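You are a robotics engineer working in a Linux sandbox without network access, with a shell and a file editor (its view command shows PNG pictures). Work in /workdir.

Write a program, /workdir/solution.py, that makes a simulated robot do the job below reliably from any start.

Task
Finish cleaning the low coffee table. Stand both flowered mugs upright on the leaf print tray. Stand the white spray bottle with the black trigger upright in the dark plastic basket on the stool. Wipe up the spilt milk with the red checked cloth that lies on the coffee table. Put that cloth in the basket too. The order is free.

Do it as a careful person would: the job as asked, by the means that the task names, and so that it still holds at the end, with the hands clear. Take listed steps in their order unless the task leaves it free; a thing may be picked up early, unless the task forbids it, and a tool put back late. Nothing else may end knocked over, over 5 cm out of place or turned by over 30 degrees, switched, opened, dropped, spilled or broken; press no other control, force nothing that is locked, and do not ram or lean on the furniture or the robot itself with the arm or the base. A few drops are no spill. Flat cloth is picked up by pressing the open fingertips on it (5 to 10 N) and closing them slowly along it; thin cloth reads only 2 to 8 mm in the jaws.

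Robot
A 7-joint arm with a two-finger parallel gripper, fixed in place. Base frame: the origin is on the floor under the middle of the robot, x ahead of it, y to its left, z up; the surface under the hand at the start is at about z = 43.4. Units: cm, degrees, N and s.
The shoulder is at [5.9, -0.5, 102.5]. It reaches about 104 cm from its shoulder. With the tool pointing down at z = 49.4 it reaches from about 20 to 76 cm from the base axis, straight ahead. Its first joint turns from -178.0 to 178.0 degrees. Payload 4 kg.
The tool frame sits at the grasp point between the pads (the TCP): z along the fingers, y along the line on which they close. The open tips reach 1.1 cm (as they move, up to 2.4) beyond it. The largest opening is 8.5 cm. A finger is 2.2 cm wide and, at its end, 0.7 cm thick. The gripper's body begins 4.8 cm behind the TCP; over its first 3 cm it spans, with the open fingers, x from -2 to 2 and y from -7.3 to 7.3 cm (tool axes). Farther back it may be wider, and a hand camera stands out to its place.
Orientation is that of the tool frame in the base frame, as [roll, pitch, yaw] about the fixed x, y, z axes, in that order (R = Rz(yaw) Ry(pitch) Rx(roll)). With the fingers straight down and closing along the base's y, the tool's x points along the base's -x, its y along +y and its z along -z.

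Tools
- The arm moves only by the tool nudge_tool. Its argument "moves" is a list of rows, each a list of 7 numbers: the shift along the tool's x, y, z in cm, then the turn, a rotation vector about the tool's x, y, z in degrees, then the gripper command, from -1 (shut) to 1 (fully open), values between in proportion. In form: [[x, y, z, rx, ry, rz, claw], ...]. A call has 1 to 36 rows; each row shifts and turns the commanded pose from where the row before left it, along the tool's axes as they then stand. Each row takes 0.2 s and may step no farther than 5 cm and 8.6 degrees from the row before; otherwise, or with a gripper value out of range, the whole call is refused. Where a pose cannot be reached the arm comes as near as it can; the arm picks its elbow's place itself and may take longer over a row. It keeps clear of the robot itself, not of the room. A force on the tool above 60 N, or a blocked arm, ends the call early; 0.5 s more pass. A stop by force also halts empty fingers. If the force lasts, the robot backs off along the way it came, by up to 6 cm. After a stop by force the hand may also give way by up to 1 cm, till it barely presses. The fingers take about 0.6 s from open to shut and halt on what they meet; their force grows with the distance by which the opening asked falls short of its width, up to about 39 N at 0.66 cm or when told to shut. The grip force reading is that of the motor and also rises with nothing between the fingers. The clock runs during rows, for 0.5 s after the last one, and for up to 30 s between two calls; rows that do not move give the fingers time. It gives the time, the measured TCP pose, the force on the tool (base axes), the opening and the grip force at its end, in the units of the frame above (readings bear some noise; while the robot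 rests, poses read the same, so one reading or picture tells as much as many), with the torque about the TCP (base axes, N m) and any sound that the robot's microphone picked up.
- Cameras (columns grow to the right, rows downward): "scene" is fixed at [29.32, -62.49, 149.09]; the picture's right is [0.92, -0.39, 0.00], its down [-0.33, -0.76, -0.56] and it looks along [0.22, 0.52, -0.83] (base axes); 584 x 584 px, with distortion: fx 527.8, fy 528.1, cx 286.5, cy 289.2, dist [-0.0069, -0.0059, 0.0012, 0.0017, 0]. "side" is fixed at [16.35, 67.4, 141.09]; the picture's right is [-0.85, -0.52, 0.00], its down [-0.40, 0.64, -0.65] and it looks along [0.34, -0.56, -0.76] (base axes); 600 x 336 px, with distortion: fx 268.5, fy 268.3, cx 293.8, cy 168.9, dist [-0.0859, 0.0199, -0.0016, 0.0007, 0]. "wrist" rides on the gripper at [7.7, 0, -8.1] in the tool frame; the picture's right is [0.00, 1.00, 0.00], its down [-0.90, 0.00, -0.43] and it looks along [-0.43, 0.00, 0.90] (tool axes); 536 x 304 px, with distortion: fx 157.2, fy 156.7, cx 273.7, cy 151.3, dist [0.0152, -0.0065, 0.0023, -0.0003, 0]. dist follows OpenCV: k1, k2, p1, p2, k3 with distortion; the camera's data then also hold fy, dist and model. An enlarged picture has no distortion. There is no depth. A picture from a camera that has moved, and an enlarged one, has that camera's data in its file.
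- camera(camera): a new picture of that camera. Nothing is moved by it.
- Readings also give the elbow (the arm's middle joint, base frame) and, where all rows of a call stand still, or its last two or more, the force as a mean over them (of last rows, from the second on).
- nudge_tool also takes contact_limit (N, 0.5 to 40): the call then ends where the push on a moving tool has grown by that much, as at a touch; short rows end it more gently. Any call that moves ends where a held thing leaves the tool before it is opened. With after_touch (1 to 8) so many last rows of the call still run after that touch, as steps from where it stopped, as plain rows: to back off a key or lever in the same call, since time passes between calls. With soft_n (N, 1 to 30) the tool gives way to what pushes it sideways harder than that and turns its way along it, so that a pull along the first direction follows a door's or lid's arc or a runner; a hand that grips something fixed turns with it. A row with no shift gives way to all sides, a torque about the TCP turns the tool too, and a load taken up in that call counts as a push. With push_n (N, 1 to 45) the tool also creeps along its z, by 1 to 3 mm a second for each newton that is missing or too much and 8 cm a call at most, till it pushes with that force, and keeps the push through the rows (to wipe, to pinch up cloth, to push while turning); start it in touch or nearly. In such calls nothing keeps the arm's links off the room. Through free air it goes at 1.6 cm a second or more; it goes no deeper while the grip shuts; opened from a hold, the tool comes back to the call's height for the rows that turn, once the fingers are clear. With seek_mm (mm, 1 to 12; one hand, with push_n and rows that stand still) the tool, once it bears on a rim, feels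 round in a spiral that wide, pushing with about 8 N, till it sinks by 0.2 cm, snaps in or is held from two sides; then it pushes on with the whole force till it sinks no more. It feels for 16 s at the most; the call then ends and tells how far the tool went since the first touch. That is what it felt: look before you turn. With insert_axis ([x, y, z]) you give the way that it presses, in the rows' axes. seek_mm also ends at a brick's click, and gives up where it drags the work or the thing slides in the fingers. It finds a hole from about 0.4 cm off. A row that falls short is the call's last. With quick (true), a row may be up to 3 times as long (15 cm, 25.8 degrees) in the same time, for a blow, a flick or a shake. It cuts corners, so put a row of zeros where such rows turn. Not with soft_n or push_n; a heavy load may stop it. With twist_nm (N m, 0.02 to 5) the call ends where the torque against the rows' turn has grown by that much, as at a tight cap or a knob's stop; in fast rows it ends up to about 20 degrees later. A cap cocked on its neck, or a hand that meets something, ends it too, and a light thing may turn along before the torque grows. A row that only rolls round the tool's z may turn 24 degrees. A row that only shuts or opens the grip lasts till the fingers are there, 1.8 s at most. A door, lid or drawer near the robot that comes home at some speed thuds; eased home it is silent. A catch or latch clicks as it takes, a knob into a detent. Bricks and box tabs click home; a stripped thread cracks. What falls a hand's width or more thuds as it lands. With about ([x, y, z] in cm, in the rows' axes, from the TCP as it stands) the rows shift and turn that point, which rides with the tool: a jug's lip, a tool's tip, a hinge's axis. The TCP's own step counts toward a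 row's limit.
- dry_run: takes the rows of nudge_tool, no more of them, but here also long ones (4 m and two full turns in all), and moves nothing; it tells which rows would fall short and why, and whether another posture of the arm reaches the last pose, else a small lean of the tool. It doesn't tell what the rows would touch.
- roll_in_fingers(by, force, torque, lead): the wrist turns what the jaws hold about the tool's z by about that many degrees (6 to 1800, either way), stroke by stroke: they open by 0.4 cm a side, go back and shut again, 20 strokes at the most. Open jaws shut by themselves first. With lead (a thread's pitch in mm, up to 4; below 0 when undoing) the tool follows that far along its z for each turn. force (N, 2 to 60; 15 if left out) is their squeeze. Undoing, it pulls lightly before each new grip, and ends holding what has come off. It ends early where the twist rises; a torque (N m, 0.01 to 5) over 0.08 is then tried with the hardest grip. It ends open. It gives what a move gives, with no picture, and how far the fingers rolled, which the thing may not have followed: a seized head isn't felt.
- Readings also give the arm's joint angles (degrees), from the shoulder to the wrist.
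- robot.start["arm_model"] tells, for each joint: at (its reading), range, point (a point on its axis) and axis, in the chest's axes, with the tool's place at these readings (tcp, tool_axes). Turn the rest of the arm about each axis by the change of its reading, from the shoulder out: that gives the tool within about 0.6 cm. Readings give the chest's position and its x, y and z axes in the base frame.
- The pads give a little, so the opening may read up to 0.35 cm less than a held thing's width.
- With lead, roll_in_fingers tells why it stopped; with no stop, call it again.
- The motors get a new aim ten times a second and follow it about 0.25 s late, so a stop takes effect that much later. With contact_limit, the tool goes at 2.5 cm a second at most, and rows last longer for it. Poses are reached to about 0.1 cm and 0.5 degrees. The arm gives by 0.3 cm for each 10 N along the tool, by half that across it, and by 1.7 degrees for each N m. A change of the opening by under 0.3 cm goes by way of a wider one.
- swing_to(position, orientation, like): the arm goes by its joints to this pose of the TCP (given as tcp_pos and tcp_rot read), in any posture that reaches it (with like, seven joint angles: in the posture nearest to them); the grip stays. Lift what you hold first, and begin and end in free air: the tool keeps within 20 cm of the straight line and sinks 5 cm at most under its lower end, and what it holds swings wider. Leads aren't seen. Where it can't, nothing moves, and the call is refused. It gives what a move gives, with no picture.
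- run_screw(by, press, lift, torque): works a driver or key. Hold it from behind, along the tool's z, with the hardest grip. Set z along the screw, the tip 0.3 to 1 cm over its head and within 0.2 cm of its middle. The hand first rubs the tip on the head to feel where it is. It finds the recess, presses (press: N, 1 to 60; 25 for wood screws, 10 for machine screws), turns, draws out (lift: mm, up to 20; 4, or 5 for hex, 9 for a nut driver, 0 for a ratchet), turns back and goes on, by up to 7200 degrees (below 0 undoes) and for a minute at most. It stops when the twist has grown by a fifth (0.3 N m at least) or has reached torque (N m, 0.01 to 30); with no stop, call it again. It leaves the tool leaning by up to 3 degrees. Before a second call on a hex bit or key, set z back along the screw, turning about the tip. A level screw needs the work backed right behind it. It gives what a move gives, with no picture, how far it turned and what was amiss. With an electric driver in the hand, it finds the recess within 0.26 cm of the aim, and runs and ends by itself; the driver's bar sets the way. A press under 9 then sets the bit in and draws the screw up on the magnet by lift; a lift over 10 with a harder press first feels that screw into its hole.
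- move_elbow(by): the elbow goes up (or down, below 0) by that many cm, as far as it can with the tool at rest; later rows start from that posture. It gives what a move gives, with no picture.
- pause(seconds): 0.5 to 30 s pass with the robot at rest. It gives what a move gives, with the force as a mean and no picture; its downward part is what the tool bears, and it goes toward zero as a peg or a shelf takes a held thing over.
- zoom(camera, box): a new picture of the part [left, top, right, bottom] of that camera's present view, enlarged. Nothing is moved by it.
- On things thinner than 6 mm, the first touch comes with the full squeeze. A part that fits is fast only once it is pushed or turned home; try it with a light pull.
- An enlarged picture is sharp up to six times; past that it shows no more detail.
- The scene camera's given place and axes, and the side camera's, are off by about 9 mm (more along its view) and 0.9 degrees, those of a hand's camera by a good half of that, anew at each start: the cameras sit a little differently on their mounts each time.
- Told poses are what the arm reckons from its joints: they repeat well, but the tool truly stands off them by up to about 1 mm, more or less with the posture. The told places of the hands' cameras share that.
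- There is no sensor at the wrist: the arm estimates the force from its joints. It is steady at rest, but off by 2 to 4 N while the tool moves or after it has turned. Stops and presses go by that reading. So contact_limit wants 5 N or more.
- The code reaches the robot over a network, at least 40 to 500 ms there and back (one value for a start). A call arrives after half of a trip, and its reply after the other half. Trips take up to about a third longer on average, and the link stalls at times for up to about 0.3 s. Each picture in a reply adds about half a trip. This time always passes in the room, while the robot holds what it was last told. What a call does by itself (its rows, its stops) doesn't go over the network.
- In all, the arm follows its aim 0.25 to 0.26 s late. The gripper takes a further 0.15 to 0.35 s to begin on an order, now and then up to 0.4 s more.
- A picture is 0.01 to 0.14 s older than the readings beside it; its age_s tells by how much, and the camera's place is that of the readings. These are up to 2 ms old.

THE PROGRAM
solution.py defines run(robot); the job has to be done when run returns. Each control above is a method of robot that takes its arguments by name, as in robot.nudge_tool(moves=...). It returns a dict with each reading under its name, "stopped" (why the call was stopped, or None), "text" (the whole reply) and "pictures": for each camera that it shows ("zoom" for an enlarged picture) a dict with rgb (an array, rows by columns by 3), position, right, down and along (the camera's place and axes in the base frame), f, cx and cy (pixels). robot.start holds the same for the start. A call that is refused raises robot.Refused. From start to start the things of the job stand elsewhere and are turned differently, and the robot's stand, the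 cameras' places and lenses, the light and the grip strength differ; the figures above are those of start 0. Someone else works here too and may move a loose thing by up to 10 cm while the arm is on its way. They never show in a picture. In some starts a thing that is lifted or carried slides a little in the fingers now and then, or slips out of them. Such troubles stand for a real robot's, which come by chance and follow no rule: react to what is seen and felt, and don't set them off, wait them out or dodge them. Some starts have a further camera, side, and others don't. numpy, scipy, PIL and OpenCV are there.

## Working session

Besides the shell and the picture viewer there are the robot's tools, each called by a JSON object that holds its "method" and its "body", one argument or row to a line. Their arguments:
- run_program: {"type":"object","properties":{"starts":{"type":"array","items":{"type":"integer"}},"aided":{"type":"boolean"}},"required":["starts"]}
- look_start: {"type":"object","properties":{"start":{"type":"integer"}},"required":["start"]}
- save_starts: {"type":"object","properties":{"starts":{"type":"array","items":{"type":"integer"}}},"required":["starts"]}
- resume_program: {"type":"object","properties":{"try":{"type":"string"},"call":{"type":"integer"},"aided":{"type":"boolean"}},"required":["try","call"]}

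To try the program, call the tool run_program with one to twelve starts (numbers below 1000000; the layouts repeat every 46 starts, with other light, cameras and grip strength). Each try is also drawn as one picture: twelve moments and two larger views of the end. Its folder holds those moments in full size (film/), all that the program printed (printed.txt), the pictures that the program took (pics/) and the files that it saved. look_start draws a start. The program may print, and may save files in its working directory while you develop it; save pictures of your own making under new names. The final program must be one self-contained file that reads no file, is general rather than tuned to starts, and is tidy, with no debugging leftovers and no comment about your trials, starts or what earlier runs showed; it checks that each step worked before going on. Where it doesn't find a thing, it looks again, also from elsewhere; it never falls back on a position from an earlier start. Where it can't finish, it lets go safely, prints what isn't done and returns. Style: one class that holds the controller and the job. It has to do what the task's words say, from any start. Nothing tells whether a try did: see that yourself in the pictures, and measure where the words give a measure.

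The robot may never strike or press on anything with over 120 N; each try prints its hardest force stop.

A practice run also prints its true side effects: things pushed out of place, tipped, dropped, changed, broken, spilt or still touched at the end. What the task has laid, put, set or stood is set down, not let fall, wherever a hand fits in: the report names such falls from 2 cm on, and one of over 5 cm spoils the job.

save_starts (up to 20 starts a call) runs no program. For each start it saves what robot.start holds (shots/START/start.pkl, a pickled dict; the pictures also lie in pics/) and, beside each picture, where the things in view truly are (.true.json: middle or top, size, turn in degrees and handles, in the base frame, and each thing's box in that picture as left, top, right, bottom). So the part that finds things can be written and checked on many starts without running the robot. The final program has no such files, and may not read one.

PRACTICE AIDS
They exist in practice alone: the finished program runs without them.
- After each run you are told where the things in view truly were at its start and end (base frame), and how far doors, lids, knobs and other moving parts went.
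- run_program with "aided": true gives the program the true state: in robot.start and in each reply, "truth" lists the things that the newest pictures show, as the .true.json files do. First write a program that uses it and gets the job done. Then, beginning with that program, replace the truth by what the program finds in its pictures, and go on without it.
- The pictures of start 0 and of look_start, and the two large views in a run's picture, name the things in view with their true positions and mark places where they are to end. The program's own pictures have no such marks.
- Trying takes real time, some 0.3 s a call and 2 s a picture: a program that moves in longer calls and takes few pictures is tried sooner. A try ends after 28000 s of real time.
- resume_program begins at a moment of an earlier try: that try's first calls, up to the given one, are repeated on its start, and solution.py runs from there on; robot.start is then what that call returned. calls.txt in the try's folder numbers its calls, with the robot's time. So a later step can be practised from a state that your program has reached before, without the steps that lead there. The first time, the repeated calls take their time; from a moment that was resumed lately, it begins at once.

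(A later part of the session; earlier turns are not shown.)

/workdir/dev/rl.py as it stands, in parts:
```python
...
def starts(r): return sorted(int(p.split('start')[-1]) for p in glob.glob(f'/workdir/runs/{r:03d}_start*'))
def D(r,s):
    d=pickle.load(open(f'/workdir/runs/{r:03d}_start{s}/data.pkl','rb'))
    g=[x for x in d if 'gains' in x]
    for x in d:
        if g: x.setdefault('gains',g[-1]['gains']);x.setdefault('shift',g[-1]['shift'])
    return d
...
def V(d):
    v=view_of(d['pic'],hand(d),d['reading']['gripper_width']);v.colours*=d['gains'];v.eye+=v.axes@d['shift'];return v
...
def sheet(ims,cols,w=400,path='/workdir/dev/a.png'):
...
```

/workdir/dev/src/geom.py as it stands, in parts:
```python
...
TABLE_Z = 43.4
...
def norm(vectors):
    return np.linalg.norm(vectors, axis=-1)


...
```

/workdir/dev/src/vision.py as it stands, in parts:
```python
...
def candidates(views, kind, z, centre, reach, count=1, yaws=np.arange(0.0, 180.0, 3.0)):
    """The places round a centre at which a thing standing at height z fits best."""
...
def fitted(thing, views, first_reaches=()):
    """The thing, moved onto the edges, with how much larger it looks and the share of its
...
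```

{"method": "run_program", "body": {
  "starts": [65,67,71,73,75,76,79,80,81,59,72,51]
}}

```text
start 65: the program ran to its end; ended at 378 s after 200 calls; force stops 0; side effects: none; picture: runs/032_start65/film.png
truly, at the start (base frame, cm): flowered mug middle [75.9, 19.8, 47.7], turned 16.0 degrees; leaf print tray top [55.5, 2.1, 43.7], turned 172.0 degrees; flowered mug middle [59.1, 37.4, 47.7], turned 36.0 degrees; spray bottle middle [23.1, 30.7, 52.0], turned 135.0 degrees; plastic basket top [8.8, 67.5, 45.3], turned -46.0 degrees; checked cloth middle [33.7, 48.1, 43.5], its own corners [[52.8, 47.9, 43.5], [34.7, 66.5, 43.5], [15.6, 48.5, 43.5], [33.7, 29.8, 43.5]], 100% lying open; plastic basket middle [8.8, 67.5, 50.7], turned -46.0 degrees; spray head middle [23.6, 30.1, 54.6], turned 135.0 degrees; black spray nozzle middle [27.2, 26.5, 64.0], turned to 90.0 degrees (shut 0.0, open 90.0); black spray trigger middle [26.4, 27.3, 60.6], turned to -0.0 degrees (shut 0.0, open 22.0)
truly, at the end (base frame, cm): flowered mug middle [49.6, 4.8, 48.0], turned 79.0 degrees; leaf print tray top [55.5, 2.1, 43.7], turned 172.0 degrees; flowered mug middle [63.7, 1.1, 48.0], turned 2.0 degrees; spray bottle middle [5.2, 64.2, 53.9], turned 91.0 degrees; plastic basket top [8.8, 67.5, 45.3], turned -46.0 degrees; checked cloth middle [11.5, 70.6, 47.6], its own corners [[6.6, 71.7, 45.7], [8.2, 68.1, 45.4], [12.9, 71.5, 45.9], [17.6, 68.1, 45.9]], 20% lying open; plastic basket middle [8.8, 67.5, 50.7], turned -46.0 degrees; leaf print tray middle [55.5, 2.1, 44.2], turned 172.0 degrees
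truly, parts that move: black spray nozzle turns from 0 (shut) to 90 (open) degrees: 90 at the start, 90 to 90 on the way, 90 at the end; black spray trigger turns from 0 (shut) to 22 (open) degrees: -0 at the start, -0 to -0 on the way, -0 at the end

start 67: the program ran to its end; ended at 877 s after 634 calls; force stops 0; side effects: none; picture: runs/032_start67/film.png
truly, at the start (base frame, cm): flowered mug middle [74.9, 8.1, 47.7], turned 44.0 degrees; leaf print tray top [79.6, -23.7, 43.7], turned -137.0 degrees; flowered mug middle [61.4, -4.5, 47.7], turned -61.0 degrees; spray bottle middle [52.8, -49.1, 52.0], turned -135.0 degrees; plastic basket top [12.6, -74.2, 45.3], turned 139.0 degrees; checked cloth middle [29.7, -44.0, 43.5], its own corners [[29.9, -24.9, 43.5], [11.2, -43.1, 43.5], [29.3, -62.2, 43.5], [48.0, -44.0, 43.5]], 100% lying open; plastic basket middle [12.6, -74.2, 50.7], turned 139.0 degrees; black spray nozzle middle [57.0, -44.9, 64.0], turned to 90.0 degrees (shut 0.0, open 90.0); black spray trigger middle [56.1, -45.7, 60.6], turned to -0.0 degrees (shut 0.0, open 22.0); spray head middle [53.3, -48.5, 54.6], turned -135.0 degrees
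truly, at the end (base frame, cm): flowered mug middle [75.7, -29.1, 48.0], turned -52.0 degrees; leaf print tray top [79.6, -23.7, 43.7], turned -137.0 degrees; flowered mug middle [61.4, -4.5, 47.7], turned -61.0 degrees; spray bottle middle [16.0, -70.9, 53.9], turned -82.0 degrees; plastic basket top [12.6, -74.3, 45.3], turned 139.0 degrees; checked cloth middle [10.3, -77.7, 48.0], its own corners [[7.6, -73.0, 45.8], [10.4, -80.1, 45.4], [12.8, -83.6, 45.4], [11.2, -72.0, 47.4]], 17% lying open; plastic basket middle [12.6, -74.3, 50.7], turned 139.0 degrees; leaf print tray middle [79.6, -23.7, 44.2], turned -137.0 degrees
truly, parts that move: black spray nozzle turns from 0 (shut) to 90 (open) degrees: 90 at the start, 90 to 90 on the way, 90 at the end; black spray trigger turns from 0 (shut) to 22 (open) degrees: -0 at the start, -0 to -0 on the way, -0 at the end
looking round: not all the things of the job are in sight
looking round: not all the things of the job are in sight
looking round: not all the things of the job are in sight
mug onto the tray: no upright mug is in sight
mug onto the tray: no upright mug is in sight
mug onto the tray: no upright mug is in sight
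mug onto the tray: no upright mug is in sight
mug onto the tray: no upright mug is in sight
Not done: mug onto the tray

start 71: the program ran to its end; ended at 428 s after 219 calls; force stops 0; side effects: none; picture: runs/032_start71/film.png
truly, at the start (base frame, cm): flowered mug middle [45.0, 38.1, 47.7], turned 92.0 degrees; leaf print tray top [81.5, 28.1, 43.7], turned -99.0 degrees; flowered mug middle [58.6, 17.1, 47.7], turned -2.0 degrees; spray bottle middle [82.0, -8.2, 52.0], turned -90.0 degrees; plastic basket top [66.5, -49.3, 45.3], turned -73.0 degrees; checked cloth middle [62.1, -10.2, 43.5], its own corners [[48.8, 3.5, 43.5], [48.4, -22.5, 43.5], [74.7, -23.3, 43.5], [75.1, 2.8, 43.5]], 100% lying open; plastic basket middle [66.5, -49.3, 50.7], turned -73.0 degrees
truly, at the end (base frame, cm): flowered mug middle [84.2, 35.7, 48.0], turned 34.0 degrees; leaf print tray top [81.5, 28.1, 43.7], turned -99.0 degrees; flowered mug middle [82.4, 21.9, 48.0], turned -8.0 degrees; spray bottle middle [62.0, -50.8, 53.9], turned -42.0 degrees; plastic basket top [66.6, -49.3, 45.3], turned -73.0 degrees; checked cloth middle [72.0, -48.5, 47.8], its own corners [[70.5, -48.0, 45.9], [68.0, -47.7, 45.5], [74.3, -46.2, 45.4], [74.0, -46.6, 45.6]], 19% lying open; plastic basket middle [66.6, -49.3, 50.7], turned -73.0 degrees; leaf print tray middle [81.5, 28.1, 44.2], turned -99.0 degrees
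truly, parts that move: black spray nozzle turns from 0 (shut) to 90 (open) degrees: 90 at the start, 90 to 90 on the way, 90 at the end; black spray trigger turns from 0 (shut) to 22 (open) degrees: -0 at the start, -0 to -0 on the way, -0 at the end

start 73: the program ran to its end; ended at 359 s after 203 calls; force stops 0; side effects: none; picture: runs/032_start73/film.png
truly, at the start (base frame, cm): flowered mug middle [59.5, 60.3, 47.7], turned -61.0 degrees; leaf print tray top [76.9, 31.6, 43.7], turned -50.0 degrees; flowered mug middle [44.9, 27.9, 47.7], turned 4.0 degrees; spray bottle middle [82.0, 3.5, 52.0], turned -90.0 degrees; plastic basket top [69.6, -28.1, 45.3], turned -93.0 degrees; checked cloth middle [62.2, 4.8, 43.5], its own corners [[48.8, 18.5, 43.5], [48.4, -7.5, 43.5], [74.7, -8.3, 43.5], [75.1, 17.8, 43.5]], 100% lying open; plastic basket middle [69.6, -28.1, 50.7], turned -93.0 degrees
truly, at the end (base frame, cm): flowered mug middle [80.3, 25.1, 48.0], turned -119.0 degrees; leaf print tray top [76.9, 31.6, 43.7], turned -50.0 degrees; flowered mug middle [73.1, 36.5, 48.0], turned 37.0 degrees; spray bottle middle [74.9, -28.7, 53.9], turned 158.0 degrees; checked cloth middle [64.7, -28.7, 47.6], its own corners [[61.3, -25.9, 45.4], [64.0, -28.9, 45.4], [63.9, -29.4, 45.9], [68.5, -31.3, 46.6]], 18% lying open; plastic basket middle [69.6, -28.1, 50.7], turned -93.0 degrees; leaf print tray middle [76.9, 31.6, 44.2], turned -50.0 degrees
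truly, parts that move: black spray nozzle turns from 0 (shut) to 90 (open) degrees: 90 at the start, 90 to 90 on the way, 90 at the end; black spray trigger turns from 0 (shut) to 22 (open) degrees: -0 at the start, -0 to -0 on the way, -0 at the end

start 75: the program ran to its end; ended at 307 s after 193 calls; force stops 0; side effects: none; picture: runs/032_start75/film.png
truly, at the start (base frame, cm): flowered mug middle [73.8, 24.9, 47.7], turned -74.0 degrees; leaf print tray top [56.8, 1.9, 43.7], turned -149.0 degrees; flowered mug middle [56.9, 44.5, 47.7], turned -159.0 degrees; spray bottle middle [28.3, 25.5, 52.0], turned 135.0 degrees; plastic basket top [4.0, 70.3, 45.3], turned 94.0 degrees; checked cloth middle [33.7, 48.1, 43.5], its own corners [[52.8, 47.9, 43.5], [34.7, 66.5, 43.5], [15.6, 48.5, 43.5], [33.7, 29.8, 43.5]], 100% lying open; plastic basket middle [4.0, 70.3, 50.7], turned 94.0 degrees; black spray nozzle middle [32.5, 21.3, 64.0], turned to 90.0 degrees (shut 0.0, open 90.0); black spray trigger middle [31.7, 22.1, 60.6], turned to -0.0 degrees (shut 0.0, open 22.0); spray head middle [28.8, 24.9, 54.6], turned 135.0 degrees; leaf print tray middle [56.8, 1.9, 44.2], turned -149.0 degrees
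truly, at the end (base frame, cm): flowered mug middle [63.4, 3.9, 48.0], turned -46.0 degrees; leaf print tray top [56.8, 1.9, 43.7], turned -149.0 degrees; flowered mug middle [50.2, -1.3, 48.0], turned 179.0 degrees; spray bottle middle [8.9, 71.0, 53.9], turned 98.0 degrees; plastic basket top [4.0, 70.3, 45.3], turned 94.0 degrees; checked cloth middle [-1.1, 70.7, 47.9], its own corners [[-2.6, 74.2, 45.4], [-2.4, 75.6, 45.4], [-4.7, 66.0, 45.4], [-6.5, 65.0, 45.4]], 17% lying open; plastic basket middle [4.0, 70.3, 50.7], turned 94.0 degrees; leaf print tray middle [56.8, 1.9, 44.2], turned -149.0 degrees
truly, parts that move: black spray nozzle turns from 0 (shut) to 90 (open) degrees: 90 at the start, 90 to 90 on the way, 90 at the end; black spray trigger turns from 0 (shut) to 22 (open) degrees: -0 at the start, -0 to -0 on the way, -0 at the end

start 76: the program ran to its end; ended at 578 s after 351 calls; force stops 0; side effects: none; picture: runs/032_start76/film.png
truly, at the start (base frame, cm): flowered mug middle [40.0, 51.8, 47.7], turned -42.0 degrees; leaf print tray top [66.4, 35.9, 43.7], turned -92.0 degrees; flowered mug middle [53.1, 7.9, 47.7], turned -84.0 degrees; spray bottle middle [72.0, -6.8, 52.0], turned -90.0 degrees; plastic basket top [54.8, -57.9, 45.3], turned -95.0 degrees; checked cloth middle [52.1, -20.2, 43.5], its own corners [[38.8, -6.5, 43.5], [38.4, -32.5, 43.5], [64.7, -33.3, 43.5], [65.1, -7.2, 43.5]], 100% lying open; plastic basket middle [54.8, -57.9, 50.7], turned -95.0 degrees; spray head middle [72.0, -6.0, 54.6], turned -90.0 degrees; black spray nozzle middle [72.0, -0.9, 64.0], turned to 90.0 degrees (shut 0.0, open 90.0); black spray trigger middle [72.0, -2.0, 60.6], turned to -0.0 degrees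 (shut 0.0, open 22.0)
truly, at the end (base frame, cm): flowered mug middle [40.0, 51.8, 47.7], turned -42.0 degrees; leaf print tray top [66.4, 35.9, 43.7], turned -92.0 degrees; flowered mug middle [53.1, 7.9, 47.7], turned -84.0 degrees; spray bottle middle [72.0, -6.8, 52.0], turned -90.0 degrees; plastic basket top [54.8, -57.9, 45.3], turned -95.0 degrees; checked cloth middle [52.1, -20.2, 43.5], its own corners [[38.8, -6.5, 43.5], [38.4, -32.5, 43.5], [64.7, -33.3, 43.5], [65.1, -7.2, 43.5]], 100% lying open; plastic basket middle [54.8, -57.9, 50.7], turned -95.0 degrees; leaf print tray middle [66.4, 35.9, 44.2], turned -92.0 degrees
truly, parts that move: black spray nozzle turns from 0 (shut) to 90 (open) degrees: 90 at the start, 90 to 90 on the way, 90 at the end; black spray trigger turns from 0 (shut) to 22 (open) degrees: -0 at the start, -0 to -0 on the way, -0 at the end
looking round: not all the things of the job are in sight
looking round: not all the things of the job are in sight
looking round: not all the things of the job are in sight
looking round: not all the things of the job are in sight
looking round: not all the things of the job are in sight
Not done: the whole job

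start 79: the program ran to its end; ended at 377 s after 195 calls; force stops 0; side effects: none; picture: runs/032_start79/film.png
truly, at the start (base frame, cm): flowered mug middle [48.7, 55.4, 47.7], turned 90.0 degrees; leaf print tray top [76.4, 31.4, 43.7], turned -84.0 degrees; flowered mug middle [46.3, 16.0, 47.7], turned -134.0 degrees; spray bottle middle [77.0, 5.0, 52.0], turned -90.0 degrees; plastic basket top [58.8, -41.6, 45.3], turned -166.0 degrees; checked cloth middle [57.1, -5.2, 43.5], its own corners [[43.8, 8.5, 43.5], [43.4, -17.5, 43.5], [69.7, -18.3, 43.5], [70.1, 7.8, 43.5]], 100% lying open; plastic basket middle [58.8, -41.6, 50.7], turned -166.0 degrees; black spray nozzle middle [77.0, 10.9, 64.0], turned to 90.0 degrees (shut 0.0, open 90.0); spray head middle [77.0, 5.8, 54.6], turned -90.0 degrees; black spray trigger middle [77.0, 9.8, 60.6], turned to -0.0 degrees (shut 0.0, open 22.0)
truly, at the end (base frame, cm): flowered mug middle [75.3, 37.7, 48.0], turned 39.0 degrees; leaf print tray top [76.4, 31.4, 43.7], turned -84.0 degrees; flowered mug middle [75.2, 24.4, 48.0], turned -160.0 degrees; spray bottle middle [60.0, -46.8, 53.9], turned 140.0 degrees; plastic basket top [58.8, -41.6, 45.3], turned -166.0 degrees; checked cloth middle [58.4, -37.1, 47.7], its own corners [[54.7, -35.7, 47.1], [54.0, -37.0, 45.6], [58.4, -40.4, 46.1], [60.5, -39.0, 45.4]], 19% lying open; plastic basket middle [58.8, -41.6, 50.7], turned -166.0 degrees; leaf print tray middle [76.4, 31.4, 44.2], turned -84.0 degrees
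truly, parts that move: black spray nozzle turns from 0 (shut) to 90 (open) degrees: 90 at the start, 90 to 90 on the way, 90 at the end; black spray trigger turns from 0 (shut) to 22 (open) degrees: -0 at the start, -0 to -0 on the way, -0 at the end

start 80: the program ran to its end; ended at 386 s after 239 calls; force stops 0; side effects: none; picture: runs/032_start80/film.png
truly, at the start (base frame, cm): flowered mug middle [69.9, -16.9, 47.7], turned 177.0 degrees; leaf print tray top [39.3, -8.3, 43.7], turned 0.0 degrees; flowered mug middle [74.4, -6.5, 47.7], turned 161.0 degrees; spray bottle middle [33.0, 12.2, 52.0], turned 90.0 degrees; plastic basket top [53.6, 60.1, 45.3], turned -179.0 degrees; checked cloth middle [52.8, 25.2, 43.5], its own corners [[66.2, 11.5, 43.5], [66.6, 37.5, 43.5], [40.3, 38.3, 43.5], [39.9, 12.2, 43.5]], 100% lying open; plastic basket middle [53.6, 60.1, 50.7], turned -179.0 degrees; black spray nozzle middle [33.0, 6.3, 64.0], turned to 90.0 degrees (shut 0.0, open 90.0); spray head middle [33.0, 11.4, 54.6], turned 90.0 degrees; black spray trigger middle [33.0, 7.4, 60.6], turned to -0.0 degrees (shut 0.0, open 22.0); leaf print tray middle [39.3, -8.3, 44.2], turned 0.0 degrees
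truly, at the end (base frame, cm): flowered mug middle [31.5, -8.8, 48.0], turned -171.0 degrees; leaf print tray top [39.3, -8.3, 43.7], turned 0.0 degrees; flowered mug middle [45.7, -6.5, 48.0], turned 92.0 degrees; spray bottle middle [53.8, 55.5, 53.9], turned 49.0 degrees; plastic basket top [53.8, 60.4, 45.3], turned -180.0 degrees; checked cloth middle [54.7, 64.8, 47.6], its own corners [[60.8, 70.1, 45.4], [60.1, 62.1, 45.4], [57.2, 67.5, 45.4], [51.3, 60.7, 45.6]], 19% lying open; plastic basket middle [53.8, 60.4, 50.7], turned -180.0 degrees; leaf print tray middle [39.3, -8.3, 44.2], turned 0.0 degrees
truly, parts that move: black spray nozzle turns from 0 (shut) to 90 (open) degrees: 90 at the start, 90 to 90 on the way, 90 at the end; black spray trigger turns from 0 (shut) to 22 (open) degrees: -0 at the start, -0 to -0 on the way, -0 at the end
mug onto the tray: the mug slipped out of the fingers

start 81: the program ran to its end; ended at 316 s after 203 calls; force stops 0; side effects: none; picture: runs/032_start81/film.png
truly, at the start (base frame, cm): flowered mug middle [40.5, 55.1, 47.7], turned -89.0 degrees; leaf print tray top [72.6, 35.3, 43.7], turned 3.0 degrees; flowered mug middle [53.6, 15.1, 47.7], turned -81.0 degrees; spray bottle middle [77.0, 0.3, 52.0], turned -90.0 degrees; plastic basket top [62.3, -38.5, 45.3], turned -6.0 degrees; checked cloth middle [57.1, -5.2, 43.5], its own corners [[43.8, 8.5, 43.5], [43.4, -17.5, 43.5], [69.7, -18.3, 43.5], [70.1, 7.8, 43.5]], 100% lying open; plastic basket middle [62.3, -38.5, 50.7], turned -6.0 degrees
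truly, at the end (base frame, cm): flowered mug middle [64.7, 34.2, 48.0], turned -150.0 degrees; leaf print tray top [72.6, 35.3, 43.7], turned 3.0 degrees; flowered mug middle [80.8, 35.9, 48.0], turned 10.0 degrees; spray bottle middle [62.9, -33.6, 53.9], turned -31.0 degrees; checked cloth middle [61.4, -42.9, 48.1], its own corners [[58.8, -44.9, 45.4], [58.5, -45.8, 45.4], [64.2, -41.5, 45.4], [62.4, -39.5, 46.1]], 17% lying open; plastic basket middle [62.3, -38.5, 50.7], turned -6.0 degrees; leaf print tray middle [72.6, 35.3, 44.2], turned 3.0 degrees
truly, parts that move: black spray nozzle turns from 0 (shut) to 90 (open) degrees: 90 at the start, 90 to 90 on the way, 90 at the end; black spray trigger turns from 0 (shut) to 22 (open) degrees: -0 at the start, -0 to -0 on the way, -0 at the end

start 59: the program ran to its end; ended at 323 s after 198 calls; force stops 0; side effects: none; picture: runs/032_start59/film.png
truly, at the start (base frame, cm): flowered mug middle [54.1, 52.0, 47.7], turned -47.0 degrees; leaf print tray top [76.8, 21.7, 43.7], turned -5.0 degrees; flowered mug middle [47.0, 26.3, 47.7], turned -29.0 degrees; spray bottle middle [75.7, 0.0, 52.0], turned -90.0 degrees; plastic basket top [65.1, -32.2, 45.3], turned 79.0 degrees; checked cloth middle [62.4, 4.8, 43.8], its own corners [[49.2, 18.4, 43.5], [48.7, -7.6, 43.5], [74.8, -7.9, 43.5], [75.0, 17.3, 43.8]], 100% lying open; plastic basket middle [65.1, -32.2, 50.7], turned 79.0 degrees; spray head middle [75.7, 0.8, 54.6], turned -90.0 degrees; black spray nozzle middle [75.7, 5.9, 64.0], turned to 90.0 degrees (shut 0.0, open 90.0); black spray trigger middle [75.7, 4.8, 60.6], turned to -0.0 degrees (shut 0.0, open 22.0)
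truly, at the end (base frame, cm): flowered mug middle [84.6, 20.8, 48.0], turned -12.0 degrees; leaf print tray top [76.8, 21.7, 43.7], turned -5.0 degrees; flowered mug middle [69.0, 21.5, 48.0], turned -146.0 degrees; spray bottle middle [60.2, -31.1, 53.9], turned 120.0 degrees; plastic basket top [65.1, -32.2, 45.3], turned 79.0 degrees; checked cloth middle [69.3, -32.6, 46.6], its own corners [[68.9, -32.6, 45.4], [67.1, -30.7, 46.4], [57.2, -25.0, 46.2], [69.5, -38.2, 45.4]], 28% lying open; plastic basket middle [65.1, -32.2, 50.7], turned 79.0 degrees; spray head middle [60.6, -31.8, 56.5], turned 120.0 degrees; black spray nozzle middle [63.2, -36.2, 65.9], turned to 90.0 degrees (shut 0.0, open 90.0); black spray trigger middle [62.7, -35.3, 62.5], turned to -0.0 degrees (shut 0.0, open 22.0)
truly, parts that move: black spray nozzle turns from 0 (shut) to 90 (open) degrees: 90 at the start, 90 to 90 on the way, 90 at the end; black spray trigger turns from 0 (shut) to 22 (open) degrees: -0 at the start, -0 to -0 on the way, -0 at the end

start 72: the program ran to its end; ended at 343 s after 202 calls; force stops 0; side effects: none; picture: runs/032_start72/film.png
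truly, at the start (base frame, cm): flowered mug middle [26.6, 66.8, 47.7], turned 125.0 degrees; leaf print tray top [62.3, 53.0, 43.7], turned -67.0 degrees; flowered mug middle [23.5, 38.5, 47.7], turned -107.0 degrees; spray bottle middle [61.9, 20.0, 52.0], turned -90.0 degrees; plastic basket top [52.2, -10.1, 45.3], turned -89.0 degrees; checked cloth middle [47.3, 24.8, 43.6], its own corners [[33.8, 38.4, 43.5], [33.6, 12.4, 43.5], [59.9, 12.1, 43.6], [60.0, 37.8, 44.3]], 100% lying open; plastic basket middle [52.2, -10.1, 50.7], turned -89.0 degrees; spray head middle [61.9, 20.8, 54.6], turned -90.0 degrees; black spray nozzle middle [61.9, 25.9, 64.0], turned to 90.0 degrees (shut 0.0, open 90.0); black spray trigger middle [61.9, 24.8, 60.6], turned to -0.0 degrees (shut 0.0, open 22.0)
truly, at the end (base frame, cm): flowered mug middle [58.8, 59.0, 48.0], turned 57.0 degrees; leaf print tray top [58.3, 51.1, 43.7], turned -85.0 degrees; flowered mug middle [57.4, 44.1, 48.0], turned -156.0 degrees; spray bottle middle [47.4, -10.4, 54.0], turned 136.0 degrees; plastic basket top [52.2, -10.1, 45.3], turned -89.0 degrees; checked cloth middle [56.0, -8.8, 47.1], its own corners [[56.0, -10.6, 45.4], [54.1, -3.7, 45.4], [44.8, -7.3, 45.4], [61.6, -17.1, 45.4]], 21% lying open; plastic basket middle [52.2, -10.1, 50.7], turned -89.0 degrees; spray head middle [47.9, -11.0, 56.6], turned 136.0 degrees; black spray nozzle middle [51.6, -14.7, 66.0], turned to 90.0 degrees (shut 0.0, open 90.0); black spray trigger middle [50.8, -13.9, 62.6], turned to -0.0 degrees (shut 0.0, open 22.0)
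truly, parts that move: black spray nozzle turns from 0 (shut) to 90 (open) degrees: 90 at the start, 90 to 90 on the way, 90 at the end; black spray trigger turns from 0 (shut) to 22 (open) degrees: -0 at the start, -0 to -0 on the way, -0 at the end

start 51: the program ran to its end; ended at 381 s after 222 calls; force stops 0; side effects: none; picture: runs/032_start51/film.png
truly, at the start (base frame, cm): flowered mug middle [79.4, 24.6, 47.7], turned -53.0 degrees; leaf print tray top [51.1, -1.6, 43.7], turned -122.0 degrees; flowered mug middle [48.7, 31.8, 47.7], turned 114.0 degrees; spray bottle middle [18.6, 32.7, 52.0], turned 135.0 degrees; plastic basket top [5.3, 65.0, 45.3], turned -39.0 degrees; checked cloth middle [33.4, 41.0, 43.6], its own corners [[52.4, 41.2, 43.5], [34.0, 59.4, 43.5], [15.5, 40.9, 43.6], [33.6, 22.9, 43.5]], 100% lying open; plastic basket middle [5.3, 65.0, 50.7], turned -39.0 degrees; black spray nozzle middle [22.8, 28.5, 64.0], turned to 90.0 degrees (shut 0.0, open 90.0); spray head middle [19.1, 32.2, 54.6], turned 135.0 degrees; black spray trigger middle [22.0, 29.4, 60.6], turned to -0.0 degrees (shut 0.0, open 22.0)
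truly, at the end (base frame, cm): flowered mug middle [56.4, 2.9, 48.0], turned -27.0 degrees; leaf print tray top [51.1, -1.6, 43.7], turned -122.0 degrees; flowered mug middle [46.2, -6.3, 48.0], turned 156.0 degrees; spray bottle middle [2.1, 61.0, 54.1], turned -156.0 degrees; plastic basket top [5.3, 65.0, 45.3], turned -39.0 degrees; checked cloth middle [6.0, 68.4, 46.5], its own corners [[4.2, 67.5, 45.4], [3.5, 64.6, 45.4], [-0.5, 58.4, 45.4], [8.7, 64.6, 45.4]], 22% lying open; plastic basket middle [5.3, 65.0, 50.7], turned -39.0 degrees; spray head middle [2.8, 61.2, 56.7], turned -156.0 degrees; black spray nozzle middle [7.7, 62.9, 66.2], turned to 90.0 degrees (shut 0.0, open 90.0); black spray trigger middle [6.6, 62.6, 62.8], turned to -0.0 degrees (shut 0.0, open 22.0)
truly, parts that move: black spray nozzle turns from 0 (shut) to 90 (open) degrees: 90 at the start, 90 to 90 on the way, 90 at the end; black spray trigger turns from 0 (shut) to 22 (open) degrees: -0 at the start, -0 to -0 on the way, -0 at the end
```

```bash
cd /workdir/dev; cat lg.py pv.py rl.py; grep -E "SEE|CAL|TROUBLE" ../runs/032_start67/log.txt | head -40; echo; grep -E "SEE|CAL|TROUBLE" ../runs/032_start76/log.txt | head -30
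```

```text
import sys,re
# lg.py RUN START lo hi [width] [t]
r,s,lo,hi=sys.argv[1:5];w=int(sys.argv[5]) if len(sys.argv)>5 else 200
n=0;last=''
for l in open(f'/workdir/runs/{int(r):03d}_start{s}/log.txt'):
    m=re.match(r'(\d+) ',l)
    if m:n=int(m[1])
    if int(lo)<=n<=int(hi):
        if 'every row is in reach' in l or 'sweep' in l: continue
        if '# truth' in l:
            if len(sys.argv)<7 or l==last: continue
            last=l
        if re.search(r'look (zoom|camera)',l): print(n,'look');continue
        l=re.sub(r'work/|attempt/|/follow/send|/look(?=/look)|/go\b|<genexpr>/|/send','',l.rstrip())
        l=l.replace(', ',' ')
        l=re.sub(r'(\d\.\d)\d',r'\1',l) if m else l
        print(l[:w])
# pv.py RUN "start:n,start:n,..." [w cols]  -> a.png of pictures by call number
import sys,pickle,cv2,numpy as np
sys.path.insert(0,'/workdir/dev')
r=int(sys.argv[1]);w=int(sys.argv[3]) if len(sys.argv)>3 else 400;cols=int(sys.argv[4]) if len(sys.argv)>4 else 3
ims=[];C={}
for it in sys.argv[2].split(','):
    s,n=map(int,it.split(':'))
    if s not in C: C={s:pickle.load(open(f'/workdir/runs/{r:03d}_start{s}/data.pkl','rb'))}
    d=[d for d in C[s] if d['n']==n][0];im=d['pic']['rgb']
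    im=(255*(im/255.)**0.75).astype(np.uint8)
    k=min(w/im.shape[1],w*0.8/im.shape[0]);im=cv2.resize(im,None,fx=k,fy=k,interpolation=cv2.INTER_AREA if k<1 else cv2.INTER_CUBIC)
    o=np.zeros((int(w*0.8)+1,w+1,3),np.uint8);o[:im.shape[0],:im.shape[1]]=im
    cv2.putText(o,it,(3,14),0,0.5,(255,255,0),1);ims.append(o)
h=max(np.nonzero(i.any((1,2)))[0].max() for i in ims)+2;ims=[i[:h] for i in ims]
while len(ims)%cols: ims.append(ims[0]*0)
cv2.imwrite('/workdir/dev/a.png',np.vstack([np.hstack(ims[i:i+cols]) for i in range(0,len(ims),cols)])[...,::-1])
# run-data helpers (Spy format)
import pickle,glob,re,sys
exec(open('/workdir/dev/src/geom.py').read()+open('/workdir/dev/src/vision.py').read())
def starts(r): return sorted(int(p.split('start')[-1]) for p in glob.glob(f'/workdir/runs/{r:03d}_start*'))
def D(r,s):
    d=pickle.load(open(f'/workdir/runs/{r:03d}_start{s}/data.pkl','rb'))
    g=[x for x in d if 'gains' in x]
    for x in d:
        if g: x.setdefault('gains',g[-1]['gains']);x.setdefault('shift',g[-1]['shift'])
    return d
def hand(d): return pose_of(d['reading']['tcp_pos'],Rotation.from_euler('xyz',d['reading']['tcp_rot'],degrees=True).as_matrix())
def V(d):
    v=view_of(d['pic'],hand(d),d['reading']['gripper_width']);v.colours*=d['gains'];v.eye+=v.axes@d['shift'];return v
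def T(d):
    out=[]
    for t in (d['truth'] or []):
        k={'flowered mug':'mug','spray bottle':'bottle','leaf print tray':'tray','plastic basket':'basket','checked cloth':'cloth'}.get(t['name'])
        if not k: continue
        th=SimpleNamespace(kind=k,xy=np.array(t.get('centre',t.get('top')))[:2],yaw=t.get('yaw',0)+{'bottle':180,'basket':90}.get(k,0),z=t.get('foot_top_z',[43.4])[0],tilt=t.get('tilt',0))
        if k=='mug': th.xy=th.xy-1.95*unit(th.yaw)
        if k=='basket': th.z=BASKET_FLOOR_Z
        if k=='tray': th.z=TABLE_Z
        out.append(th)
    return out
def sheet(ims,cols,w=400,path='/workdir/dev/a.png'):
    out=[]
    for im in ims:
        im=np.atleast_3d(im);im=np.uint8(np.clip(im*(255 if im.dtype==bool else 1),0,255));im=np.repeat(im,3//im.shape[2],2)
        k=w/im.shape[1];out.append(cv2.resize(im,(w,int(im.shape[0]*k)),interpolation=cv2.INTER_AREA))
    h=max(i.shape[0] for i in out);out=[np.pad(i,((0,h-i.shape[0]+2),(0,2),(0,0)),constant_values=60) for i in out]
    while len(out)%cols: out.append(out[0]*0)
    cv2.imwrite(path,np.vstack([np.hstack(out[i:i+cols]) for i in range(0,len(out),cols)])[...,::-1])
   # CAL True [-0.6  -0.16  0.46] [0.99 0.96 0.93]
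   # SEE mug True [73.5  6.8] 44 moved 0.5 score 0.59 sup 0.96 g 0.01  
   # SEE mug False [60.1 -3.2] 0 moved 0.0 score 0.76 sup 0.00 g 0.00  
   # SEE tray True [ 79.6 -23.7] 42 moved 0.5 score 0.63 sup 0.90 g 0.00  
   # SEE bottle True [ 52.7 -49. ] 43 moved 0.2 score 0.28 sup 0.85 g -0.01  
   # SEE basket True [ 12.7 -74.3] 49 moved 0.2 score 0.62 sup 0.82 g -0.03  
   # SEE mug False [60.3 -2.9] 0 moved 0.0 score 0.85 sup 0.00 g 0.00  
   # SEE mug False [73.3  6.8] 0 moved 0.0 score 0.76 sup 0.00 g 0.00  
   # SEE mug False [73.3  6.8] 0 moved 0.0 score 0.89 sup 0.00 g 0.00  
   # SEE mug False [60.3 -2.7] 0 moved 0.0 score 0.73 sup 0.00 g 0.00  
   # TROUBLE not all the things of the job are in sight
   # SEE mug False [60.3 -2.9] 0 moved 0.0 score 0.88 sup 0.00 g 0.00  
   # SEE mug False [73.3  6.8] 0 moved 0.0 score 0.87 sup 0.00 g 0.00  
   # SEE mug False [60.3 -2.9] 0 moved 0.0 score 0.84 sup 0.00 g 0.00  
   # SEE mug False [73.3  6.6] 0 moved 0.0 score 0.82 sup 0.00 g 0.00  
   # SEE mug False [73.3  6.8] 0 moved 0.0 score 0.90 sup 0.00 g 0.00  
   # SEE mug False [60.6 -2.7] 0 moved 0.0 score 0.75 sup 0.00 g 0.00  
   # TROUBLE not all the things of the job are in sight
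   # SEE mug False [73.3  6.8] 0 moved 0.0 score 0.94 sup 0.00 g 0.00  
   # SEE mug False [60.3 -2.9] 0 moved 0.0 score 0.85 sup 0.00 g 0.00  
   # SEE mug False [60.3 -2.9] 0 moved 0.0 score 0.85 sup 0.00 g 0.00  
   # SEE mug False [73.3  6.8] 0 moved 0.0 score 0.73 sup 0.00 g 0.00  
   # SEE mug False [73.3  6.8] 0 moved 0.0 score 0.85 sup 0.00 g 0.00  
   # SEE mug False [60.3 -2.9] 0 moved 0.0 score 0.76 sup 0.00 g 0.00  
   # TROUBLE not all the things of the job are in sight
   # SEE mug False [73.3  6.8] 0 moved 0.0 score 0.91 sup 0.00 g 0.00  
   # SEE mug True [60.4 -2.9] 300 moved 0.1 score 0.45 sup 0.90 g 0.01  
   # SEE basket True [ 12.7 -74.3] 49 moved 0.0 score 0.57 sup 0.79 g -0.02  
   # SEE bottle True [ 52.8 -48.9] 43 moved 0.1 score 0.29 sup 0.82 g -0.01  
   # SEE basket True [ 12.7 -74.2] 49 moved 0.1 score 0.63 sup 0.80 g -0.06  
   # SEE bottle True [ 16.  -70.8] 281 moved 0.0 score 0.33 sup 0.85 g -0.01  
   # SEE tray True [ 79.5 -23.6] 42 moved 0.1 score 0.64 sup 0.91 g -0.01  
   # SEE mug False [60.4 -2.9] 300 moved 0.0 score 0.45 sup 0.90 g 0.01  
   # SEE mug True [73.6  6.9] 44 moved 0.1 score 0.72 sup 0.96 g 0.02  
   # SEE tray True [ 79.5 -23.7] 42 moved 0.0 score 0.64 sup 0.90 g -0.00  
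   # SEE mug True [ 74.6 -27.6] 308 moved 0.4 score 0.89 sup 0.82 g 0.02  
   # SEE tray True [ 79.5 -23.7] 42 moved 0.0 score 0.64 sup 0.90 g -0.01  
   # SEE mug False [60.4 -2.9] 300 moved 0.0 score 0.45 sup 0.90 g 0.01  
   # SEE mug True [60.5 -2.8] 300 moved 0.1 score 0.93 sup 0.93 g 0.02  
   # SEE mug False [60.5 -2.8] 300 moved 0.0 score 0.93 sup 0.93 g 0.02  

   # CAL True [-0.15  0.09  0.45] [0.63 0.61 0.59]
   # SEE mug False [53.3  9.7] 0 moved 0.0 score 0.42 sup 0.00 g 0.00  
   # SEE mug False [38.6 53.2] 0 moved 0.0 score 0.37 sup 0.00 g 0.00  
   # SEE tray True [66.4 36. ] 88 moved 0.7 score 0.58 sup 0.88 g -0.03  
   # SEE bottle True [72.  -6.8] 89 moved 0.3 score 0.33 sup 0.83 g -0.02  
   # SEE basket True [ 54.9 -57.9] 175 moved 0.4 score 0.77 sup 0.84 g -0.03  
   # SEE mug False [52.8  9.9] 0 moved 0.0 score 0.51 sup 0.00 g 0.00  
   # SEE mug False [38.6 52.9] 0 moved 0.0 score 0.41 sup 0.00 g 0.00  
   # SEE mug False [53.1  9.9] 0 moved 0.0 score 0.61 sup 0.00 g 0.00  
   # SEE mug False [38.6 53.4] 0 moved 0.0 score 0.27 sup 0.00 g 0.00  
   # TROUBLE not all the things of the job are in sight
   # SEE mug False [53.1  9.9] 0 moved 0.0 score 0.57 sup 0.00 g 0.00  
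   # SEE mug False [38.6 52.9] 0 moved 0.0 score 0.29 sup 0.00 g 0.00  
   # SEE mug False [53.1  9.9] 0 moved 0.0 score 0.51 sup 0.00 g 0.00  
   # SEE mug False [38.6 52.9] 0 moved 0.0 score 0.33 sup 0.00 g 0.00  
   # SEE mug False [52.8  9.9] 0 moved 0.0 score 0.60 sup 0.00 g 0.00  
   # TROUBLE not all the things of the job are in sight
   # SEE mug False [53.1  9.9] 0 moved 0.0 score 0.47 sup 0.00 g 0.00  
   # SEE mug False [38.6 52.9] 0 moved 0.0 score 0.32 sup 0.00 g 0.00  
   # SEE mug False [52.8  9.9] 0 moved 0.0 score 0.51 sup 0.00 g 0.00  
   # SEE mug False [38.6 52.9] 0 moved 0.0 score 0.36 sup 0.00 g 0.00  
   # SEE mug False [52.8  9.9] 0 moved 0.0 score 0.59 sup 0.00 g 0.00  
   # SEE mug False [38.8 53.2] 0 moved 0.0 score 0.34 sup 0.00 g 0.00  
   # TROUBLE not all the things of the job are in sight
   # SEE mug False [53.1 10.2] 0 moved 0.0 score 0.54 sup 0.00 g 0.00  
   # SEE mug False [38.6 52.7] 0 moved 0.0 score 0.40 sup 0.00 g 0.00  
   # SEE mug False [53.1  9.9] 0 moved 0.0 score 0.49 sup 0.00 g 0.00  
   # SEE mug False [38.6 52.9] 0 moved 0.0 score 0.42 sup 0.00 g 0.00  
   # SEE mug False [52.8  9.9] 0 moved 0.0 score 0.60 sup 0.00 g 0.00  
   # SEE mug False [38.6 53.2] 0 moved 0.0 score 0.26 sup 0.00 g 0.00  
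```

```bash
cd /workdir/dev; cat > m1.py <<'E'
exec(open('rl.py').read())
ims=[]
for s in (67,76):
    d=[x for x in D(32,s) if 'thing' in x and x['thing'].kind=='mug']
    for x in d[:2]+d[-1:]:
        v=V(x);c=candidates([v],'mug',TABLE_Z,x['prior'],14,4)
        print(s,x['n'],[(round(float(t.score),2),round(fitted(t,[v]).support,2),round(fitted(t,[v]).growth,2),round(norm(t.xy-x['prior']),1)) for t in c])
        ims.append(x['pic']['rgb'])
sheet(ims,3,420)
E
python3 m1.py
```

```text
67 25 [(0.59, np.float64(0.96), np.float64(0.01), np.float64(0.5)), (0.18, np.float64(0.09), np.float64(0.01), np.float64(9.7)), (0.18, np.float64(0.19), np.float64(0.06), np.float64(10.6)), (0.18, np.float64(0.15), np.float64(0.0), np.float64(10.9))]
67 28 [(0.41, np.float64(0.88), np.float64(0.02), np.float64(0.8)), (0.21, np.float64(0.22), np.float64(0.09), np.float64(8.0)), (0.2, np.float64(0.31), np.float64(-0.0), np.float64(6.2)), (0.16, np.float64(0.16), np.float64(-0.03), np.float64(9.5))]
67 634 [(0.94, np.float64(0.9), np.float64(0.04), np.float64(0.0)), (0.28, np.float64(0.3), np.float64(-0.07), np.float64(6.7)), (0.25, np.float64(0.28), np.float64(-0.05), np.float64(6.5)), (0.22, np.float64(0.18), np.float64(-0.03), np.float64(7.2))]
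76 25 [(0.2, np.float64(0.84), np.float64(0.02), np.float64(1.1)), (0.19, np.float64(0.12), np.float64(0.06), np.float64(6.9)), (0.19, np.float64(0.24), np.float64(0.0), np.float64(14.0)), (0.17, np.float64(0.24), np.float64(0.0), np.float64(6.5))]
76 28 [(0.37, np.float64(0.91), np.float64(0.01), np.float64(0.4)), (0.15, np.float64(0.22), np.float64(-0.0), np.float64(6.6)), (0.14, np.float64(0.14), np.float64(0.01), np.float64(6.7)), (0.13, np.float64(0.1), np.float64(-0.03), np.float64(6.4))]
76 349 [(0.34, np.float64(0.88), np.float64(0.01), np.float64(0.6)), (0.13, np.float64(0.24), np.float64(0.01), np.float64(6.3)), (0.12, np.float64(0.11), np.float64(0.0), np.float64(6.8)), (0.11, np.float64(0.12), np.float64(-0.06), np.float64(6.6))]
```

View /workdir/dev/a.png

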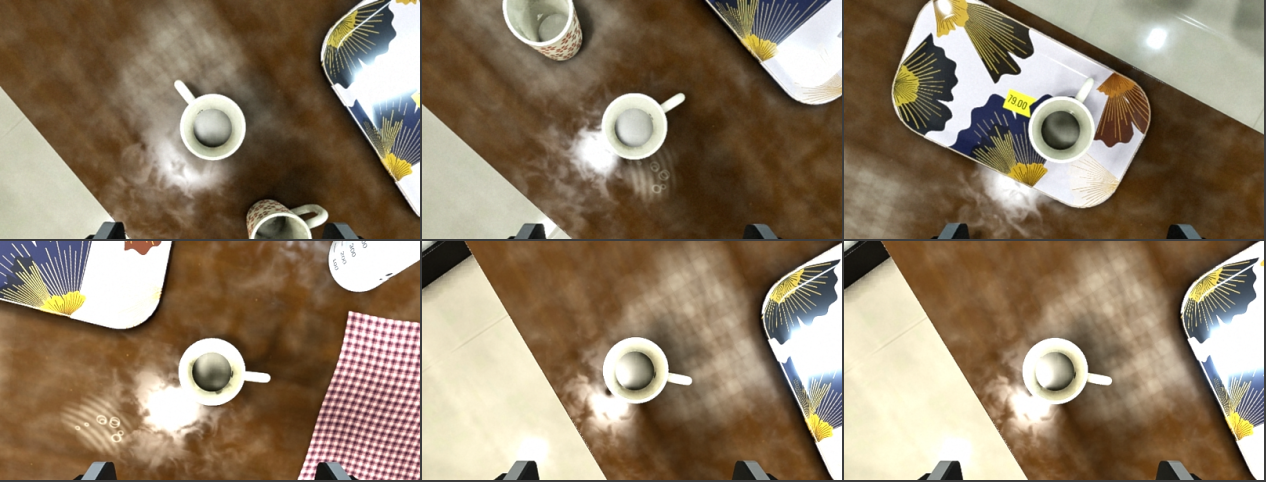

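```bash
cd /workdir/dev; nproc; free -g | head -2; ls ../runs | sed 's/_start.*//' | uniq -c | tr '\n' ' '; ls ../runs/032_start67 ../shots/0 ../shots/0/pics; cat > m2.py <<'E'
exec(open('rl.py').read())
import json
out=[]
for r in (18,19,20,28,31,32):
    for s in starts(r):
        try: d=D(r,s)
        except Exception as e: print(r,s,e);continue
        sw=[x for x in d if 'sweep' in x['tag'] and x['cam']=='wrist'][:7]
        if 'gains' not in sw[0]: continue
        sat=np.mean([(x['pic']['rgb'].min(-1)>248).mean() for x in sw])
        print('%d:%d g%.2f sat%.3f'%(r,s,sw[0]['gains'][1],sat),end=' | ')
E
python3 m2.py
```

```text
2
               total        used        free      shared  buff/cache   available
Mem:               3           0           2           0           1           3
      1 003       1 004       1 005      12 006       6 007      10 008       6 009       4 010       4 011       4 012       4 013       4 014       4 015       4 016       5 017       6 018       7 019       8 020      10 022       9 023      11 024      12 025       9 026       8 027       8 028      10 029       7 030      12 031      12 032 ../runs/032_start67:
calls.txt
data.pkl
film
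film.png
log.txt
pics
printed.txt
solution.py

../shots/0:
pics
start.pkl

../shots/0/pics:
000_scene.json
000_scene.png
000_scene.true.json
000_side.json
000_side.png
000_side.true.json
000_wrist.json
000_wrist.png
000_wrist.true.json
18:1 g0.98 sat0.001 | 18:4 g1.08 sat0.001 | 18:5 g1.41 sat0.000 | 18:9 g1.18 sat0.000 | 18:12 g1.17 sat0.000 | 18:22 g1.12 sat0.001 | 19:1 g1.03 sat0.001 | 19:4 g1.08 sat0.001 | 19:5 g1.26 sat0.000 | 19:9 g1.18 sat0.000 | 19:12 g1.17 sat0.000 | 19:22 g1.12 sat0.001 | 19:31 g1.13 sat0.001 | 20:2 g1.08 sat0.000 | 20:6 g0.93 sat0.003 | 20:7 g1.08 sat0.002 | 20:8 g1.13 sat0.001 | 20:10 g1.10 sat0.000 | 20:11 g1.21 sat0.000 | 20:13 g1.10 sat0.000 | 20:26 g1.17 sat0.000 | 28:0 g1.09 sat0.001 | 28:3 g1.31 sat0.000 | 28:5 g1.26 sat0.000 | 28:10 g1.11 sat0.001 | 28:20 g0.97 sat0.001 | 28:23 g1.24 sat0.001 | 28:24 g1.22 sat0.000 | 28:31 g1.13 sat0.001 | 31:1 g1.03 sat0.001 | 31:9 g1.18 sat0.000 | 31:14 g1.10 sat0.001 | 31:28 g0.85 sat0.001 | 31:50 g1.22 sat0.000 | 31:58 g1.15 sat0.001 | 31:61 g1.12 sat0.001 | 31:62 g1.13 sat0.000 | 31:63 g1.20 sat0.000 | 31:64 g1.21 sat0.000 | 31:68 g1.17 sat0.000 | 31:78 g1.19 sat0.000 | 32:51 g1.19 sat0.000 | 32:59 g1.07 sat0.001 | 32:65 g1.02 sat0.001 | 32:67 g0.94 sat0.002 | 32:71 g1.12 sat0.002 | 32:72 g1.14 sat0.000 | 32:73 g1.10 sat0.001 | 32:75 g1.17 sat0.001 | 32:76 g0.61 sat0.032 | 32:79 g1.03 sat0.001 | 32:80 g1.09 sat0.001 | 32:81 g1.07 sat0.001 | 
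```

{"method": "save_starts", "body": {
  "starts": [184,185,186,187,188,189,190,191,192,193,194,195,196,197,198,199,200,201,202,203]
}}

```text
shots/184: start.pkl, pics/000_scene.true.json, pics/000_wrist.true.json, pics/000_side.true.json
shots/185: start.pkl, pics/000_scene.true.json, pics/000_wrist.true.json, pics/000_side.true.json
shots/186: start.pkl, pics/000_scene.true.json, pics/000_wrist.true.json, pics/000_side.true.json
shots/187: start.pkl, pics/000_scene.true.json, pics/000_wrist.true.json, pics/000_side.true.json
shots/188: start.pkl, pics/000_scene.true.json, pics/000_wrist.true.json, pics/000_side.true.json
shots/189: start.pkl, pics/000_scene.true.json, pics/000_wrist.true.json, pics/000_side.true.json
shots/190: start.pkl, pics/000_scene.true.json, pics/000_wrist.true.json, pics/000_side.true.json
shots/191: start.pkl, pics/000_scene.true.json, pics/000_wrist.true.json, pics/000_side.true.json
shots/192: start.pkl, pics/000_scene.true.json, pics/000_wrist.true.json, pics/000_side.true.json
shots/193: start.pkl, pics/000_scene.true.json, pics/000_wrist.true.json, pics/000_side.true.json
shots/194: start.pkl, pics/000_scene.true.json, pics/000_wrist.true.json, pics/000_side.true.json
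shots/195: start.pkl, pics/000_scene.true.json, pics/000_wrist.true.json, pics/000_side.true.json
shots/196: start.pkl, pics/000_scene.true.json, pics/000_wrist.true.json, pics/000_side.true.json
shots/197: start.pkl, pics/000_scene.true.json, pics/000_wrist.true.json, pics/000_side.true.json
shots/198: start.pkl, pics/000_scene.true.json, pics/000_wrist.true.json, pics/000_side.true.json
shots/199: start.pkl, pics/000_scene.true.json, pics/000_wrist.true.json, pics/000_side.true.json
shots/200: start.pkl, pics/000_scene.true.json, pics/000_wrist.true.json, pics/000_side.true.json
shots/201: start.pkl, pics/000_scene.true.json, pics/000_wrist.true.json, pics/000_side.true.json
shots/202: start.pkl, pics/000_scene.true.json, pics/000_wrist.true.json, pics/000_side.true.json
shots/203: start.pkl, pics/000_scene.true.json, pics/000_wrist.true.json, pics/000_side.true.json
```

{"method": "save_starts", "body": {
  "starts": [205,206,208,209,210,211,212,213,214,215,216,217,218,219,231,232,234,236,237,238]
}}

```text
shots/205: start.pkl, pics/000_scene.true.json, pics/000_wrist.true.json, pics/000_side.true.json
shots/206: start.pkl, pics/000_scene.true.json, pics/000_wrist.true.json, pics/000_side.true.json
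shots/208: start.pkl, pics/000_scene.true.json, pics/000_wrist.true.json, pics/000_side.true.json
shots/209: start.pkl, pics/000_scene.true.json, pics/000_wrist.true.json, pics/000_side.true.json
shots/210: start.pkl, pics/000_scene.true.json, pics/000_wrist.true.json, pics/000_side.true.json
shots/211: start.pkl, pics/000_scene.true.json, pics/000_wrist.true.json, pics/000_side.true.json
shots/212: start.pkl, pics/000_scene.true.json, pics/000_wrist.true.json, pics/000_side.true.json
shots/213: start.pkl, pics/000_scene.true.json, pics/000_wrist.true.json, pics/000_side.true.json
shots/214: start.pkl, pics/000_scene.true.json, pics/000_wrist.true.json, pics/000_side.true.json
shots/215: start.pkl, pics/000_scene.true.json, pics/000_wrist.true.json, pics/000_side.true.json
shots/216: start.pkl, pics/000_scene.true.json, pics/000_wrist.true.json, pics/000_side.true.json
shots/217: start.pkl, pics/000_scene.true.json, pics/000_wrist.true.json, pics/000_side.true.json
shots/218: start.pkl, pics/000_scene.true.json, pics/000_wrist.true.json, pics/000_side.true.json
shots/219: start.pkl, pics/000_scene.true.json, pics/000_wrist.true.json, pics/000_side.true.json
shots/231: start.pkl, pics/000_scene.true.json, pics/000_wrist.true.json, pics/000_side.true.json
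shots/232: start.pkl, pics/000_scene.true.json, pics/000_wrist.true.json, pics/000_side.true.json
shots/234: start.pkl, pics/000_scene.true.json, pics/000_wrist.true.json, pics/000_side.true.json
shots/236: start.pkl, pics/000_scene.true.json, pics/000_wrist.true.json, pics/000_side.true.json
shots/237: start.pkl, pics/000_scene.true.json, pics/000_wrist.true.json, pics/000_side.true.json
shots/238: start.pkl, pics/000_scene.true.json, pics/000_wrist.true.json, pics/000_side.true.json
```

{"method": "save_starts", "body": {
  "starts": [239,240,241,242,243,244,245,246,247,248,249,251,252,255,256,257,258,259,260,263]
}}

```text
shots/239: start.pkl, pics/000_scene.true.json, pics/000_wrist.true.json, pics/000_side.true.json
shots/240: start.pkl, pics/000_scene.true.json, pics/000_wrist.true.json, pics/000_side.true.json
shots/241: start.pkl, pics/000_scene.true.json, pics/000_wrist.true.json, pics/000_side.true.json
shots/242: start.pkl, pics/000_scene.true.json, pics/000_wrist.true.json, pics/000_side.true.json
shots/243: start.pkl, pics/000_scene.true.json, pics/000_wrist.true.json, pics/000_side.true.json
shots/244: start.pkl, pics/000_scene.true.json, pics/000_wrist.true.json, pics/000_side.true.json
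shots/245: start.pkl, pics/000_scene.true.json, pics/000_wrist.true.json, pics/000_side.true.json
shots/246: start.pkl, pics/000_scene.true.json, pics/000_wrist.true.json, pics/000_side.true.json
shots/247: start.pkl, pics/000_scene.true.json, pics/000_wrist.true.json, pics/000_side.true.json
shots/248: start.pkl, pics/000_scene.true.json, pics/000_wrist.true.json, pics/000_side.true.json
shots/249: start.pkl, pics/000_scene.true.json, pics/000_wrist.true.json, pics/000_side.true.json
shots/251: start.pkl, pics/000_scene.true.json, pics/000_wrist.true.json, pics/000_side.true.json
shots/252: start.pkl, pics/000_scene.true.json, pics/000_wrist.true.json, pics/000_side.true.json
shots/255: start.pkl, pics/000_scene.true.json, pics/000_wrist.true.json, pics/000_side.true.json
shots/256: start.pkl, pics/000_scene.true.json, pics/000_wrist.true.json, pics/000_side.true.json
shots/257: start.pkl, pics/000_scene.true.json, pics/000_wrist.true.json, pics/000_side.true.json
shots/258: start.pkl, pics/000_scene.true.json, pics/000_wrist.true.json, pics/000_side.true.json
shots/259: start.pkl, pics/000_scene.true.json, pics/000_wrist.true.json, pics/000_side.true.json
shots/260: start.pkl, pics/000_scene.true.json, pics/000_wrist.true.json, pics/000_side.true.json
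shots/263: start.pkl, pics/000_scene.true.json, pics/000_wrist.true.json, pics/000_side.true.json
```

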